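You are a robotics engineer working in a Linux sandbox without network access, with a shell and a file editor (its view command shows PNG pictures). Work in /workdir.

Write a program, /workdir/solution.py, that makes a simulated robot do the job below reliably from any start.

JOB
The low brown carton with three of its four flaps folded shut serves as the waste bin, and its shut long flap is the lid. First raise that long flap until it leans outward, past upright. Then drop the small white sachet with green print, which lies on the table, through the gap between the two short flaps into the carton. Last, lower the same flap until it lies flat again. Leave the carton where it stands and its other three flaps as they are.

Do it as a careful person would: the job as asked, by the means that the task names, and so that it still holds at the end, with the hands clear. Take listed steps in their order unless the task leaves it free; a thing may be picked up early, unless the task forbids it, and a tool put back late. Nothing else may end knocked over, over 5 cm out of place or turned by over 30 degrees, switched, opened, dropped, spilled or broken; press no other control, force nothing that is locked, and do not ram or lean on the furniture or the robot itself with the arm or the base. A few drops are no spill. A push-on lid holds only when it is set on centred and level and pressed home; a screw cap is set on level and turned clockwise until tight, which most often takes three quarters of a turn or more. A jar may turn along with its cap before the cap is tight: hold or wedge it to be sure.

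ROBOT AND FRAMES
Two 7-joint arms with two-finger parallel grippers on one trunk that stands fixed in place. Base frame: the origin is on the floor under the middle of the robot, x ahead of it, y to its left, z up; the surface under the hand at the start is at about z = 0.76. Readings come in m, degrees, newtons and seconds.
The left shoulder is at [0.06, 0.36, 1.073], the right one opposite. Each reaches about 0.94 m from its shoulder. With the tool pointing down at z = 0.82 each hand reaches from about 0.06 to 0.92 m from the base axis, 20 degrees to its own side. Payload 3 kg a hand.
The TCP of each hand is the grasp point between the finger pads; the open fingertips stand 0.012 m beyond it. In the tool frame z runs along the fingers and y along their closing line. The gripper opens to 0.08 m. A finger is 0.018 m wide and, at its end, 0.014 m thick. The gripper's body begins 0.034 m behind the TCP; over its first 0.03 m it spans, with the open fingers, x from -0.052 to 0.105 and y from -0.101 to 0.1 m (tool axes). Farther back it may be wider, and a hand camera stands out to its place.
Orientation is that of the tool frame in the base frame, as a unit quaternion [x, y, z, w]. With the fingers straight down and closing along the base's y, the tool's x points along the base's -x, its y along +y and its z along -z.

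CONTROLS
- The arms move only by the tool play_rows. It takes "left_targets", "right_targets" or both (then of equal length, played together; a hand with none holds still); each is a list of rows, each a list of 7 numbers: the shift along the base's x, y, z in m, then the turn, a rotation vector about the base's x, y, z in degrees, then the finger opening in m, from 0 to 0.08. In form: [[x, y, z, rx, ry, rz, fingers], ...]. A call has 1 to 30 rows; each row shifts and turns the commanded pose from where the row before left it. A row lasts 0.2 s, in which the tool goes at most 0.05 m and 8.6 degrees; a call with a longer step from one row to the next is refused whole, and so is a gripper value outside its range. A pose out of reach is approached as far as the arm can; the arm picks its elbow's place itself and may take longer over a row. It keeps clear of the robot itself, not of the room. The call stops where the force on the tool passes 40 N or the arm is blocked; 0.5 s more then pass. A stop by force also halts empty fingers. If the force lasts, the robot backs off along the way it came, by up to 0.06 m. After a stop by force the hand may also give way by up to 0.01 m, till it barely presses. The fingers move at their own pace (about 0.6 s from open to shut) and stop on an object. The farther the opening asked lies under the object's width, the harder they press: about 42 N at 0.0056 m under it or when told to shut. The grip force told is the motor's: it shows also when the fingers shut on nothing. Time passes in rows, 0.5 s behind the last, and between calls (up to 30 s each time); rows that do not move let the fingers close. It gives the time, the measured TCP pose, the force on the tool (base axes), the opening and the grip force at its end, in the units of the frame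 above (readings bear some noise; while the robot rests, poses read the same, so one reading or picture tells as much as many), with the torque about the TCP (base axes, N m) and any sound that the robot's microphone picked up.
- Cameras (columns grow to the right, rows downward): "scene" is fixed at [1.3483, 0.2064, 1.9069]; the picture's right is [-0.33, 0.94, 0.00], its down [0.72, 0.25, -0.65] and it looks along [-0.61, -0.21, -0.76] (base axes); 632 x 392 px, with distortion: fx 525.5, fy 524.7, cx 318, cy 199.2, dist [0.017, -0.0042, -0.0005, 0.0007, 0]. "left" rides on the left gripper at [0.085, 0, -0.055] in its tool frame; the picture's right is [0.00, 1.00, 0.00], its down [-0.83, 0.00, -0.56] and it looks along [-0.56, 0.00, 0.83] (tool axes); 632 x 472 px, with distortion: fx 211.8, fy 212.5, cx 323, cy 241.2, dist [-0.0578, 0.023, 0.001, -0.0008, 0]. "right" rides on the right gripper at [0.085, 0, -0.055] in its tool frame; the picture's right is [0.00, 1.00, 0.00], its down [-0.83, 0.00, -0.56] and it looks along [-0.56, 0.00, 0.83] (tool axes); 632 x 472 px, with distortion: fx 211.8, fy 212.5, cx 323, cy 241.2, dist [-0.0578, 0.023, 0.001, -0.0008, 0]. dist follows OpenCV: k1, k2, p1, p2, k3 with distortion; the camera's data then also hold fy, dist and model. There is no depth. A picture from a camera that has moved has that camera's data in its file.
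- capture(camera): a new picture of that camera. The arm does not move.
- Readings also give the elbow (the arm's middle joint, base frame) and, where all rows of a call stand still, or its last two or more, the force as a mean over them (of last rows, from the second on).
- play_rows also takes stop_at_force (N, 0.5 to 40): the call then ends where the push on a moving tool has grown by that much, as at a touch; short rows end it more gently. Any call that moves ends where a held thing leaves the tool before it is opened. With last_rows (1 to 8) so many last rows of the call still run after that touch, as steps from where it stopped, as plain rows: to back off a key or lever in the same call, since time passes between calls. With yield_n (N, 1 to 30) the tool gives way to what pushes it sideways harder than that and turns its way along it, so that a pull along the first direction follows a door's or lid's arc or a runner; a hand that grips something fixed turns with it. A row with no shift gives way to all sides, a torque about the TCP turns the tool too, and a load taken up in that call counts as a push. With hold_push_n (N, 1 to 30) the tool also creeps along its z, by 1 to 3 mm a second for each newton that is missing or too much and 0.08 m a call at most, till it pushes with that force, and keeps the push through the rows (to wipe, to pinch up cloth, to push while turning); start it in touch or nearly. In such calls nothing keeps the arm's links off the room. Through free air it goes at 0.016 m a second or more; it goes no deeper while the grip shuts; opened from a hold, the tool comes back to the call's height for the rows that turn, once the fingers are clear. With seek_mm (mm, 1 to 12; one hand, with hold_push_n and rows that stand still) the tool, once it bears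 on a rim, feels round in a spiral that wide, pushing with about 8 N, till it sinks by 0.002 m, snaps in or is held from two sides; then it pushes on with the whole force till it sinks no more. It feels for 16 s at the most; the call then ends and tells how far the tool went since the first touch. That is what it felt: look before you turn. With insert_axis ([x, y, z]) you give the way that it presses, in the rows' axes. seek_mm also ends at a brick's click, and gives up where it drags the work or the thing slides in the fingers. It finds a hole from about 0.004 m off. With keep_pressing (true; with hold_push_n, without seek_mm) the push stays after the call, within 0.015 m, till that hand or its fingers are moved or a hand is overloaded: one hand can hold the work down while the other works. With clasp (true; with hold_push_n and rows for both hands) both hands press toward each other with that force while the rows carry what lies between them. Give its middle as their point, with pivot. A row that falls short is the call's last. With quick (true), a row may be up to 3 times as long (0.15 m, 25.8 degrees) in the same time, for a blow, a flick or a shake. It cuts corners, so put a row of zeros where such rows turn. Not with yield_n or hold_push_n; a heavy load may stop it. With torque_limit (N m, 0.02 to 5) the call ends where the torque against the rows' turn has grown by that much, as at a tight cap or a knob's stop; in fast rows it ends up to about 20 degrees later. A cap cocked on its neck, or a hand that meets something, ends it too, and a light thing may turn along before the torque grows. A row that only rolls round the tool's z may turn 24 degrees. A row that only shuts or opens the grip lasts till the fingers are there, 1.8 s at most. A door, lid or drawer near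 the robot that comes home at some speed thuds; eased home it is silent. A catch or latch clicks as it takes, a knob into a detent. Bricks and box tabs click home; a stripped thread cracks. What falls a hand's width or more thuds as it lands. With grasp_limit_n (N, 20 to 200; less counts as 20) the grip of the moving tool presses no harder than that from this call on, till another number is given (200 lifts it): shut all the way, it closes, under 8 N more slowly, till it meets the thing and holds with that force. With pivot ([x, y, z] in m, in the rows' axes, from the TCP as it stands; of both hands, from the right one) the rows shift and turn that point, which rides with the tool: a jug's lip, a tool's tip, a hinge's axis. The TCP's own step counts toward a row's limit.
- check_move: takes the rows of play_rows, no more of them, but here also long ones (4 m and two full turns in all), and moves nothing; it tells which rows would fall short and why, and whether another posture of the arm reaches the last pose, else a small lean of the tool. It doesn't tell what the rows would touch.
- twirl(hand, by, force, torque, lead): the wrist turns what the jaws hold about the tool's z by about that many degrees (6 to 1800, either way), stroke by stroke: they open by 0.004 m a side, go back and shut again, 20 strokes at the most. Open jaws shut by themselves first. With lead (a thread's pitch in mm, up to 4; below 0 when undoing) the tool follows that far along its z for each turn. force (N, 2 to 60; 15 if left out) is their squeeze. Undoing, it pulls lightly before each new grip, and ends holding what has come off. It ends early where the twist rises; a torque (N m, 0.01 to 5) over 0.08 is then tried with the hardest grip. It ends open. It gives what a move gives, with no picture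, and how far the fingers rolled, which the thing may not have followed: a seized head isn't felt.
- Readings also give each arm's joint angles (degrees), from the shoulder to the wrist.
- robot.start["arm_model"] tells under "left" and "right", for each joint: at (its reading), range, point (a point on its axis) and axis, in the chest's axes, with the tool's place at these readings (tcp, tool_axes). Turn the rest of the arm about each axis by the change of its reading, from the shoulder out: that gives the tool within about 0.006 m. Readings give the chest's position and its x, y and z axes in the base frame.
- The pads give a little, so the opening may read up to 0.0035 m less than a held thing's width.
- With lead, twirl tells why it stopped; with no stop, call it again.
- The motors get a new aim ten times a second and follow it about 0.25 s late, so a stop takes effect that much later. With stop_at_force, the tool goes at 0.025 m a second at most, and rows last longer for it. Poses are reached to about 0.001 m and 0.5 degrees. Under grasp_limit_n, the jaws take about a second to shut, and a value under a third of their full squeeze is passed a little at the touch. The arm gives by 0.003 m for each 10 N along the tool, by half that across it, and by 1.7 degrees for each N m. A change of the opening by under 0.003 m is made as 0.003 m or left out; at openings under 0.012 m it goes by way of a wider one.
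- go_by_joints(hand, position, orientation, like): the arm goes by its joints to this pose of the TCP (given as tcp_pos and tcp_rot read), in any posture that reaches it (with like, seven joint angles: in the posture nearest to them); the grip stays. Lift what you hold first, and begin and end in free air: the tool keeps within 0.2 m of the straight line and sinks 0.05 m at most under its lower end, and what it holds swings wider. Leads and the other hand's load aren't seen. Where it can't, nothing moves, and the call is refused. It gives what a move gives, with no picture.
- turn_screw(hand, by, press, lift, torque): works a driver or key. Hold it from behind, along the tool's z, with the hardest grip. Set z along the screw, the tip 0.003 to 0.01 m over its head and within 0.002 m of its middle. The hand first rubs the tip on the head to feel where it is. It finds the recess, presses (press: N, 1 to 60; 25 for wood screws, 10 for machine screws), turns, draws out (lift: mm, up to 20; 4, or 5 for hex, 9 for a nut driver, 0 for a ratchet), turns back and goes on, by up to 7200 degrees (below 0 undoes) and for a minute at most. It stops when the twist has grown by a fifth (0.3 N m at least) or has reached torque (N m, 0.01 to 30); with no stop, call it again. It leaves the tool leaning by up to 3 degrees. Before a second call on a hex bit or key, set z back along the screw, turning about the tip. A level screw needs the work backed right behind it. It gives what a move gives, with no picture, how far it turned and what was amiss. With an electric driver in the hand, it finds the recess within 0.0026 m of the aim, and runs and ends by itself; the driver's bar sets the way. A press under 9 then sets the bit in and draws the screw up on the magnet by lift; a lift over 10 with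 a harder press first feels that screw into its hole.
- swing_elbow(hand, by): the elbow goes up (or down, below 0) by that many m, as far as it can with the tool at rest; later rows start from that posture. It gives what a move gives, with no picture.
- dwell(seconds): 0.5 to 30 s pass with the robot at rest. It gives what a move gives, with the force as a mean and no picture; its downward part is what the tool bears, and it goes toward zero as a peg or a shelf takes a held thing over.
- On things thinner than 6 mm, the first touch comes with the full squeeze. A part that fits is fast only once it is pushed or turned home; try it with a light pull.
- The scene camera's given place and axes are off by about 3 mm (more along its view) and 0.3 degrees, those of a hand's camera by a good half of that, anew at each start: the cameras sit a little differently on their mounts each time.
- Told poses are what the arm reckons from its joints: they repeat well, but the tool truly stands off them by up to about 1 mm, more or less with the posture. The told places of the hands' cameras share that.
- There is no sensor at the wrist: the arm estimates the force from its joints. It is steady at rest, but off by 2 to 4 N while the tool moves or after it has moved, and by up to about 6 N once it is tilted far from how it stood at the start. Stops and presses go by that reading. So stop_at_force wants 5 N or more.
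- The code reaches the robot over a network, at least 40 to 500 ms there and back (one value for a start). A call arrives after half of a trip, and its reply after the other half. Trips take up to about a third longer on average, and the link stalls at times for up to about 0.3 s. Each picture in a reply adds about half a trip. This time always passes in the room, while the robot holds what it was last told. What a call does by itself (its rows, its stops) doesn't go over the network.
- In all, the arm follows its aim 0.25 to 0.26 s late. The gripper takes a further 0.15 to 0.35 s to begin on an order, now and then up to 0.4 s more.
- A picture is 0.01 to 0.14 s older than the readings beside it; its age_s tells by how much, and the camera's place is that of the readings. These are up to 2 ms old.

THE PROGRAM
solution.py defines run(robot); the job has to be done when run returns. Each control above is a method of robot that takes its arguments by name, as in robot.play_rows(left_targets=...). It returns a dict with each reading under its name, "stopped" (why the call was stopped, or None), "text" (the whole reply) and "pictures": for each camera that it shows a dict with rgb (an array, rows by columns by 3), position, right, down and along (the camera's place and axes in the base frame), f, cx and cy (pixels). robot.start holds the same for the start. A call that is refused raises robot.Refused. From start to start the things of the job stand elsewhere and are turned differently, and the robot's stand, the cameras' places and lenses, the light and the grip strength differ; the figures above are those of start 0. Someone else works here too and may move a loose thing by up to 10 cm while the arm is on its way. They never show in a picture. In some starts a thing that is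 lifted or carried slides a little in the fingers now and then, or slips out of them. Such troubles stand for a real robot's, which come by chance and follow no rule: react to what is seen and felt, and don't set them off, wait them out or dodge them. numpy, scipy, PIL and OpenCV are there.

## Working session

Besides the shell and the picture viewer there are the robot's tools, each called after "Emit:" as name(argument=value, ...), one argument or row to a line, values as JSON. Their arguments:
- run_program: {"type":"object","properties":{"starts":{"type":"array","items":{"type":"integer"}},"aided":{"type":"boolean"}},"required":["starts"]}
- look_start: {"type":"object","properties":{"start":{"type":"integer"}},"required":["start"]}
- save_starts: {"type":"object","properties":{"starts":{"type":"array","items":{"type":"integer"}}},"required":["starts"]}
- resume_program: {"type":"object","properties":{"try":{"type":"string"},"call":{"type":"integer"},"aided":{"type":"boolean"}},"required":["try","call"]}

Start 0 reads:
clock: 0.0
left_tcp_pos: [0.4664, 0.1344, 1.2739]
left_tcp_rot: [0.0, 1.0, 0.0, 0.0]
left_contact_force: [0.0, 0.0, 0.0]
left_moment: [0.0, 0.0, 0.0]
left_opening: 0.0801
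left_grip_force: 0.0
left_joint angles: [16.9, -16.2, 10.0, 106.1, 2.8, 89.9, 26.6]
left_elbow: [0.0459, 0.3489, 1.3991]
right_tcp_pos: [0.5577, -0.2238, 1.197]
right_tcp_rot: [0.0, 1.0, 0.0, 0.0]
right_contact_force: [0.0, 0.0, 0.0]
right_moment: [0.0, 0.0, 0.0]
right_opening: 0.0801
right_grip_force: 0.1
right_joint angles: [9.6, -8.4, 5.3, 109.6, 0.8, 78.8, 14.7]
right_elbow: [0.0932, -0.3469, 1.398]
chest position: [0.0, 0.0001, 1.0729]
chest axes: [[1.0, -0.0002, 0.0], [0.0002, 1.0, 0.0], [0.0, 0.0, 1.0]]
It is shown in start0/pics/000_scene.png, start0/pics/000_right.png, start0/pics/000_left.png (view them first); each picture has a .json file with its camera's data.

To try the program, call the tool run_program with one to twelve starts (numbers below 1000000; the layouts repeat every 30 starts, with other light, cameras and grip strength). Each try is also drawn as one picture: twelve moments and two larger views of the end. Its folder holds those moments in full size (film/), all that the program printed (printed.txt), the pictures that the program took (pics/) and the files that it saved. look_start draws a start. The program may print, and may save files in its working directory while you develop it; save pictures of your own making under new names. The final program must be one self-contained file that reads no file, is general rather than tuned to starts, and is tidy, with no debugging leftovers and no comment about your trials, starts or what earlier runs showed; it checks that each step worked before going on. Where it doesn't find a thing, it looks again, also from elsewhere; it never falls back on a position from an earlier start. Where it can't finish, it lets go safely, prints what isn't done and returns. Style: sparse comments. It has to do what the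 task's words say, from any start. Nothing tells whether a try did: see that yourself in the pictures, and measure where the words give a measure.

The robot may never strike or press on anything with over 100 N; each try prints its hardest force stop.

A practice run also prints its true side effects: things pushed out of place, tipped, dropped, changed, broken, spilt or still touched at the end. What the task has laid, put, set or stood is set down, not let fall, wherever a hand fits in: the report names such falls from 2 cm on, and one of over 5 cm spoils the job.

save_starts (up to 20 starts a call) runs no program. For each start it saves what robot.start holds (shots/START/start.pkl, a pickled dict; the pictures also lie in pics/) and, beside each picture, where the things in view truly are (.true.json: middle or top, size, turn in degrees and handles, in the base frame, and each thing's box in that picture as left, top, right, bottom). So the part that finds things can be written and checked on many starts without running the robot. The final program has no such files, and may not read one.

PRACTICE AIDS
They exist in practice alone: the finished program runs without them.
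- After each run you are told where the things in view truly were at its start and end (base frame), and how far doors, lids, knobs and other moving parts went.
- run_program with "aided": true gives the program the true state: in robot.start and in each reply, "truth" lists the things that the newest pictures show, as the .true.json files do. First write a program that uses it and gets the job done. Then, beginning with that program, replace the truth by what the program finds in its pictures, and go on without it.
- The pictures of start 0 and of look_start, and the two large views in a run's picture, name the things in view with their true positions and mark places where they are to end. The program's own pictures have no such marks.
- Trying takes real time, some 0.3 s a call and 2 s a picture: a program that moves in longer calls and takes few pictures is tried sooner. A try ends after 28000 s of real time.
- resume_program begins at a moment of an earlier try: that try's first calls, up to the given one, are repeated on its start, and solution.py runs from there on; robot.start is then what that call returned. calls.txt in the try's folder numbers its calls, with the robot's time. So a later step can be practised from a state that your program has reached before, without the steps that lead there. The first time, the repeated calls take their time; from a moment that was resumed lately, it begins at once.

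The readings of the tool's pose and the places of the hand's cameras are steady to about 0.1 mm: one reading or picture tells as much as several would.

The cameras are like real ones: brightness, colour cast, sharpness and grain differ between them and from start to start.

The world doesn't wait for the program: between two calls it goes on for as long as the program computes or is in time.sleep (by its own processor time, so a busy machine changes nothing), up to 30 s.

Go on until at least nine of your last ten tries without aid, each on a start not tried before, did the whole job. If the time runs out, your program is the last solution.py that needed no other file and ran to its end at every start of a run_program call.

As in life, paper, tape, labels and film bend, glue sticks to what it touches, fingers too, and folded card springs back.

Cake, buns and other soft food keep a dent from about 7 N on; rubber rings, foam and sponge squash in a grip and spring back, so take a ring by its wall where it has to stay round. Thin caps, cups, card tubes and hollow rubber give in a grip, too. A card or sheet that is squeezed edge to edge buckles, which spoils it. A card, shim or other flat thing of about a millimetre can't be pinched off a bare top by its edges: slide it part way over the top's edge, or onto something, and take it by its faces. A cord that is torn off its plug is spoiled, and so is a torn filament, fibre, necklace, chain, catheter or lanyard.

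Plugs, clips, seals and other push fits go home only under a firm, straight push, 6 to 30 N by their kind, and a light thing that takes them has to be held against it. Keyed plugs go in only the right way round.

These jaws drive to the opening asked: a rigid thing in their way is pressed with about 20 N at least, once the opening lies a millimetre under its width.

```bash
cd /workdir; ls -laR . | head -50; cat start0/pics/*.json; nproc; free -g; python3 -V; python3 -c "import cv2, numpy, scipy; print(cv2.__version__, numpy.__version__, scipy.__version__)"; pip list 2>/dev/null
```

```text
.:
total 16
drwxr-xr-x  4 agent agent 4096 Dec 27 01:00 .
drwxr-xr-x 22 root  root  4096 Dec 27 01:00 ..
drwxr-xr-x  2 agent agent 4096 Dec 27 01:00 pics
drwxr-xr-x  3 agent agent 4096 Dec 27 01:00 start0

./pics:
total 8
drwxr-xr-x 2 agent agent 4096 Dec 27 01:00 .
drwxr-xr-x 4 agent agent 4096 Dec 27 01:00 ..

./start0:
total 12
drwxr-xr-x 3 agent agent 4096 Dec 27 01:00 .
drwxr-xr-x 4 agent agent 4096 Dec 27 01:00 ..
drwxr-xr-x 2 agent agent 4096 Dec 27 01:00 pics

./start0/pics:
total 1176
drwxr-xr-x 2 agent agent   4096 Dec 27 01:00 .
drwxr-xr-x 3 agent agent   4096 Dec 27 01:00 ..
-rw-r--r-- 1 agent agent    267 Jan  1  1970 000_left.json
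-rw-r--r-- 1 agent agent 391839 Jan  1  1970 000_left.png
-rw-r--r-- 1 agent agent    270 Jan  1  1970 000_right.json
-rw-r--r-- 1 agent agent 443920 Jan  1  1970 000_right.png
-rw-r--r-- 1 agent agent    275 Jan  1  1970 000_scene.json
-rw-r--r-- 1 agent agent 343122 Jan  1  1970 000_scene.png
{"position": [0.3815, 0.1345, 1.3293], "right": [-0.0007, 1.0, 0.0009], "down": [0.8264, 0.0, 0.563], "along": [0.563, 0.0012, -0.8264], "f": 211.8, "cx": 323.0, "cy": 241.2, "fy": 212.5, "dist": [-0.0578, 0.023, 0.001, -0.0008, 0], "model": "radial", "age_s": 0.045}{"position": [0.4721, -0.2251, 1.2533], "right": [-0.0003, 1.0, 0.0005], "down": [0.8258, 0.0, 0.5639], "along": [0.5639, 0.0006, -0.8258], "f": 211.8, "cx": 323.0, "cy": 241.2, "fy": 212.5, "dist": [-0.0578, 0.023, 0.001, -0.0008, 0], "model": "radial", "age_s": 0.051}{"position": [1.3483, 0.2064, 1.9069], "right": [-0.3273, 0.9449, 0.0], "down": [0.7219, 0.2501, -0.6452], "along": [-0.6097, -0.2112, -0.764], "f": 525.5, "cx": 318.0, "cy": 199.2, "fy": 524.7, "dist": [0.017, -0.0042, -0.0005, 0.0007, 0], "model": "radial", "age_s": 0.098}2
               total        used        free      shared  buff/cache   available
Mem:               3           0           3           0           0           3
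Swap:              0           0           0
Python 3.13.15
4.12.0 2.3.5 1.16.1
```

View /workdir/start0/pics/000_scene.png

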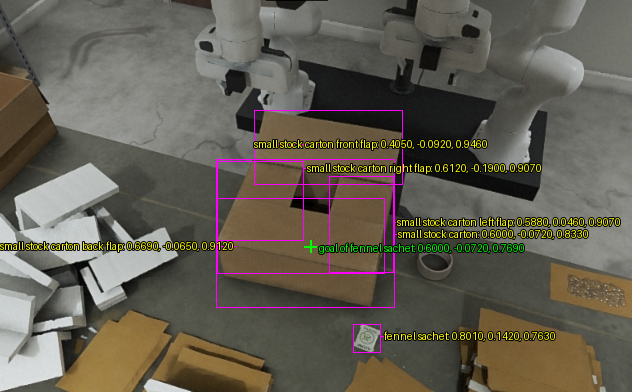

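View /workdir/start0/pics/000_right.png

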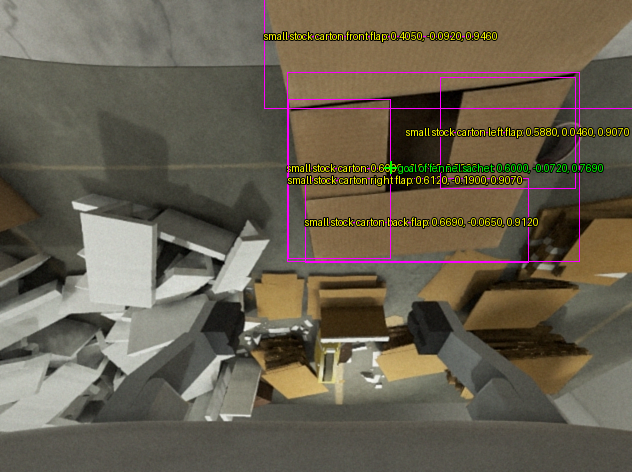

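View /workdir/start0/pics/000_left.png

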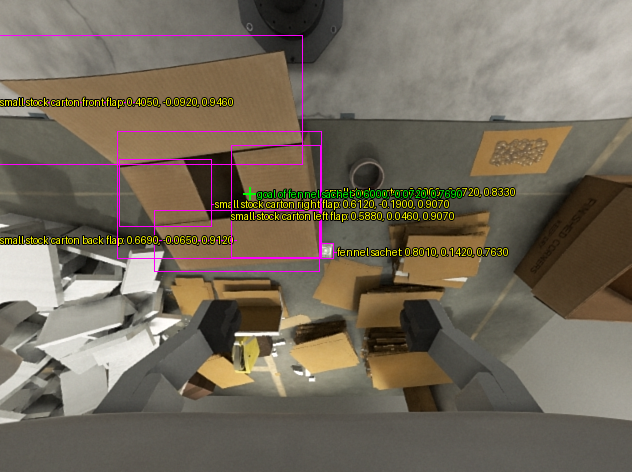

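Emit:
save_starts(
  starts=[0,1,2,3,4,5,6,7,8,9,10,11,12,13,14,15,16,17,18,19],
)

```text
shots/0: start.pkl, pics/000_scene.true.json, pics/000_right.true.json, pics/000_left.true.json
shots/1: start.pkl, pics/000_scene.true.json, pics/000_right.true.json, pics/000_left.true.json
shots/2: start.pkl, pics/000_scene.true.json, pics/000_right.true.json, pics/000_left.true.json
shots/3: start.pkl, pics/000_scene.true.json, pics/000_right.true.json, pics/000_left.true.json
shots/4: start.pkl, pics/000_scene.true.json, pics/000_right.true.json, pics/000_left.true.json
shots/5: start.pkl, pics/000_scene.true.json, pics/000_right.true.json, pics/000_left.true.json
shots/6: start.pkl, pics/000_scene.true.json, pics/000_right.true.json, pics/000_left.true.json
shots/7: start.pkl, pics/000_scene.true.json, pics/000_right.true.json, pics/000_left.true.json
shots/8: start.pkl, pics/000_scene.true.json, pics/000_right.true.json, pics/000_left.true.json
shots/9: start.pkl, pics/000_scene.true.json, pics/000_right.true.json, pics/000_left.true.json
shots/10: start.pkl, pics/000_scene.true.json, pics/000_right.true.json, pics/000_left.true.json
shots/11: start.pkl, pics/000_scene.true.json, pics/000_right.true.json, pics/000_left.true.json
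shots/12: start.pkl, pics/000_scene.true.json, pics/000_right.true.json, pics/000_left.true.json
shots/13: start.pkl, pics/000_scene.true.json, pics/000_right.true.json, pics/000_left.true.json
shots/14: start.pkl, pics/000_scene.true.json, pics/000_right.true.json, pics/000_left.true.json
shots/15: start.pkl, pics/000_scene.true.json, pics/000_right.true.json, pics/000_left.true.json
shots/16: start.pkl, pics/000_scene.true.json, pics/000_right.true.json, pics/000_left.true.json
shots/17: start.pkl, pics/000_scene.true.json, pics/000_right.true.json, pics/000_left.true.json
shots/18: start.pkl, pics/000_scene.true.json, pics/000_right.true.json, pics/000_left.true.json
shots/19: start.pkl, pics/000_scene.true.json, pics/000_right.true.json, pics/000_left.true.json
```

```bash
cd /workdir; ls -R shots | head -40; cat shots/0/pics/*.true.json
```

```text
shots:
0
1
10
11
12
13
14
15
16
17
18
19
2
3
4
5
6
7
8
9

shots/0:
pics
start.pkl

shots/0/pics:
000_left.json
000_left.png
000_left.true.json
000_right.json
000_right.png
000_right.true.json
000_scene.json
000_scene.png
000_scene.true.json

shots/1:
pics
start.pkl
{"time_s": 0.0, "things": [{"name": "small stock carton back flap", "centre": [0.669, -0.065, 0.912], "handles": [[0.607, -0.071, 0.912]], "moves": "turns", "axis": [-0.1, 0.99, 0.0], "pivot": [0.736, -0.058, 0.912], "now": -90.0, "shut_open": [-90.0, 60.0], "box": [154, 210, 319, 271]}, {"name": "fennel sachet", "centre": [0.801, 0.142, 0.763], "corners": [[0.832, 0.162, 0.765], [0.773, 0.167, 0.765], [0.77, 0.122, 0.765], [0.829, 0.118, 0.764]], "top_z": 0.766, "box": [320, 243, 333, 258]}, {"name": "small stock carton", "centre": [0.6, -0.072, 0.833], "size": [0.378, 0.278, 0.147], "yaw": -84.0, "tilt": 0, "foot_top_z": [0.76, 0.907], "box": [117, 131, 321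, 258]}, {"name": "small stock carton right flap", "centre": [0.612, -0.19, 0.907], "handles": [[0.606, -0.128, 0.907]], "moves": "turns", "axis": [0.99, 0.1, 0.0], "pivot": [0.619, -0.258, 0.907], "now": -90.0, "shut_open": [-90.0, 60.0], "box": [119, 159, 211, 226]}, {"name": "small stock carton front flap", "centre": [0.405, -0.092, 0.946], "handles": [[0.352, -0.097, 0.977]], "moves": "turns", "axis": [0.1, -0.99, 0.0], "pivot": [0.464, -0.086, 0.912], "now": 60.0, "shut_open": [-90.0, 60.0], "box": [-9, 35, 302, 164]}, {"name": "small stock carton left flap", "centre": [0.588, 0.046, 0.907], "handles": [[0.594, -0.016, 0.907]], "moves": "turns", "axis": [-0.99, -0.1, 0.0], "pivot": [0.581, 0.114, 0.907], "now": -90.0, "shut_open": [-90.0, 60.0], "box": [231, 145, 320, 257]}]}{"time_s": 0.0, "things": [{"name": "small stock carton back flap", "centre": [0.669, -0.065, 0.912], "handles": [[0.607, -0.071, 0.912]], "moves": "turns", "axis": [-0.1, 0.99, 0.0], "pivot": [0.736, -0.058, 0.912], "now": -90.0, "shut_open": [-90.0, 60.0], "box": [305, 178, 528, 262]}, {"name": "fennel sachet", "centre": [0.801, 0.142, 0.763], "corners": [[0.832, 0.162, 0.765], [0.773, 0.167, 0.765], [0.77, 0.122, 0.765], [0.829, 0.118, 0.764]], "top_z": 0.766}, {"name": "small stock carton", "centre": [0.6, -0.072, 0.833], "size": [0.378, 0.278, 0.147], "yaw": -84.0, "tilt": 0, "foot_top_z": [0.76, 0.907], "box": [287, 72, 579, 261]}, {"name": "small stock carton right flap", "centre": [0.612, -0.19, 0.907], "handles": [[0.606, -0.128, 0.907]], "moves": "turns", "axis": [0.99, 0.1, 0.0], "pivot": [0.619, -0.258, 0.907], "now": -90.0, "shut_open": [-90.0, 60.0], "box": [288, 99, 390, 258]}, {"name": "small stock carton front flap", "centre": [0.405, -0.092, 0.946], "handles": [[0.352, -0.097,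 0.977]], "moves": "turns", "axis": [0.1, -0.99, 0.0], "pivot": [0.464, -0.086, 0.912], "now": 60.0, "shut_open": [-90.0, 60.0], "box": [264, -39, 692, 108]}, {"name": "small stock carton left flap", "centre": [0.588, 0.046, 0.907], "handles": [[0.594, -0.016, 0.907]], "moves": "turns", "axis": [-0.99, -0.1, 0.0], "pivot": [0.581, 0.114, 0.907], "now": -90.0, "shut_open": [-90.0, 60.0], "box": [440, 77, 575, 188]}]}{"time_s": 0.0, "things": [{"name": "small stock carton back flap", "centre": [0.669, -0.065, 0.912], "handles": [[0.607, -0.071, 0.912]], "moves": "turns", "axis": [-0.1, 0.99, 0.0], "pivot": [0.736, -0.058, 0.912], "now": -90.0, "shut_open": [-90.0, 60.0], "box": [217, 198, 384, 273]}, {"name": "fennel sachet", "centre": [0.801, 0.142, 0.763], "corners": [[0.832, 0.162, 0.765], [0.773, 0.167, 0.765], [0.77, 0.122, 0.765], [0.829, 0.118, 0.764]], "top_z": 0.766, "box": [353, 324, 380, 352]}, {"name": "small stock carton", "centre": [0.6, -0.072, 0.833], "size": [0.378, 0.278, 0.147], "yaw": -84.0, "tilt": 0, "foot_top_z": [0.76, 0.907], "box": [216, 159, 394, 307]}, {"name": "small stock carton right flap", "centre": [0.612, -0.19, 0.907], "handles": [[0.606, -0.128, 0.907]], "moves": "turns", "axis": [0.99, 0.1, 0.0], "pivot": [0.619, -0.258, 0.907], "now": -90.0, "shut_open": [-90.0, 60.0], "box": [217, 161, 303, 240]}, {"name": "small stock carton front flap", "centre": [0.405, -0.092, 0.946], "handles": [[0.352, -0.097, 0.977]], "moves": "turns", "axis": [0.1, -0.99, 0.0], "pivot": [0.464, -0.086, 0.912], "now": 60.0, "shut_open": [-90.0, 60.0], "box": [254, 110, 402, 184]}, {"name": "small stock carton left flap", "centre": [0.588, 0.046, 0.907], "handles": [[0.594, -0.016, 0.907]], "moves": "turns", "axis": [-0.99, -0.1, 0.0], "pivot": [0.581, 0.114, 0.907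], "now": -90.0, "shut_open": [-90.0, 60.0], "box": [329, 176, 393, 272]}]}
```

Emit:
save_starts(
  starts=[20,21,22,23,24,25,26,27,28,29,30,31,32,33,34,35,36,37,38,39],
)

```text
shots/20: start.pkl, pics/000_scene.true.json, pics/000_right.true.json, pics/000_left.true.json
shots/21: start.pkl, pics/000_scene.true.json, pics/000_right.true.json, pics/000_left.true.json
shots/22: start.pkl, pics/000_scene.true.json, pics/000_right.true.json, pics/000_left.true.json
shots/23: start.pkl, pics/000_scene.true.json, pics/000_right.true.json, pics/000_left.true.json
shots/24: start.pkl, pics/000_scene.true.json, pics/000_right.true.json, pics/000_left.true.json
shots/25: start.pkl, pics/000_scene.true.json, pics/000_right.true.json, pics/000_left.true.json
shots/26: start.pkl, pics/000_scene.true.json, pics/000_right.true.json, pics/000_left.true.json
shots/27: start.pkl, pics/000_scene.true.json, pics/000_right.true.json, pics/000_left.true.json
shots/28: start.pkl, pics/000_scene.true.json, pics/000_right.true.json, pics/000_left.true.json
shots/29: start.pkl, pics/000_scene.true.json, pics/000_right.true.json, pics/000_left.true.json
shots/30: start.pkl, pics/000_scene.true.json, pics/000_right.true.json, pics/000_left.true.json
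shots/31: start.pkl, pics/000_scene.true.json, pics/000_right.true.json, pics/000_left.true.json
shots/32: start.pkl, pics/000_scene.true.json, pics/000_right.true.json, pics/000_left.true.json
shots/33: start.pkl, pics/000_scene.true.json, pics/000_right.true.json, pics/000_left.true.json
shots/34: start.pkl, pics/000_scene.true.json, pics/000_right.true.json, pics/000_left.true.json
shots/35: start.pkl, pics/000_scene.true.json, pics/000_right.true.json, pics/000_left.true.json
shots/36: start.pkl, pics/000_scene.true.json, pics/000_right.true.json, pics/000_left.true.json
shots/37: start.pkl, pics/000_scene.true.json, pics/000_right.true.json, pics/000_left.true.json
shots/38: start.pkl, pics/000_scene.true.json, pics/000_right.true.json, pics/000_left.true.json
shots/39: start.pkl, pics/000_scene.true.json, pics/000_right.true.json, pics/000_left.true.json
```

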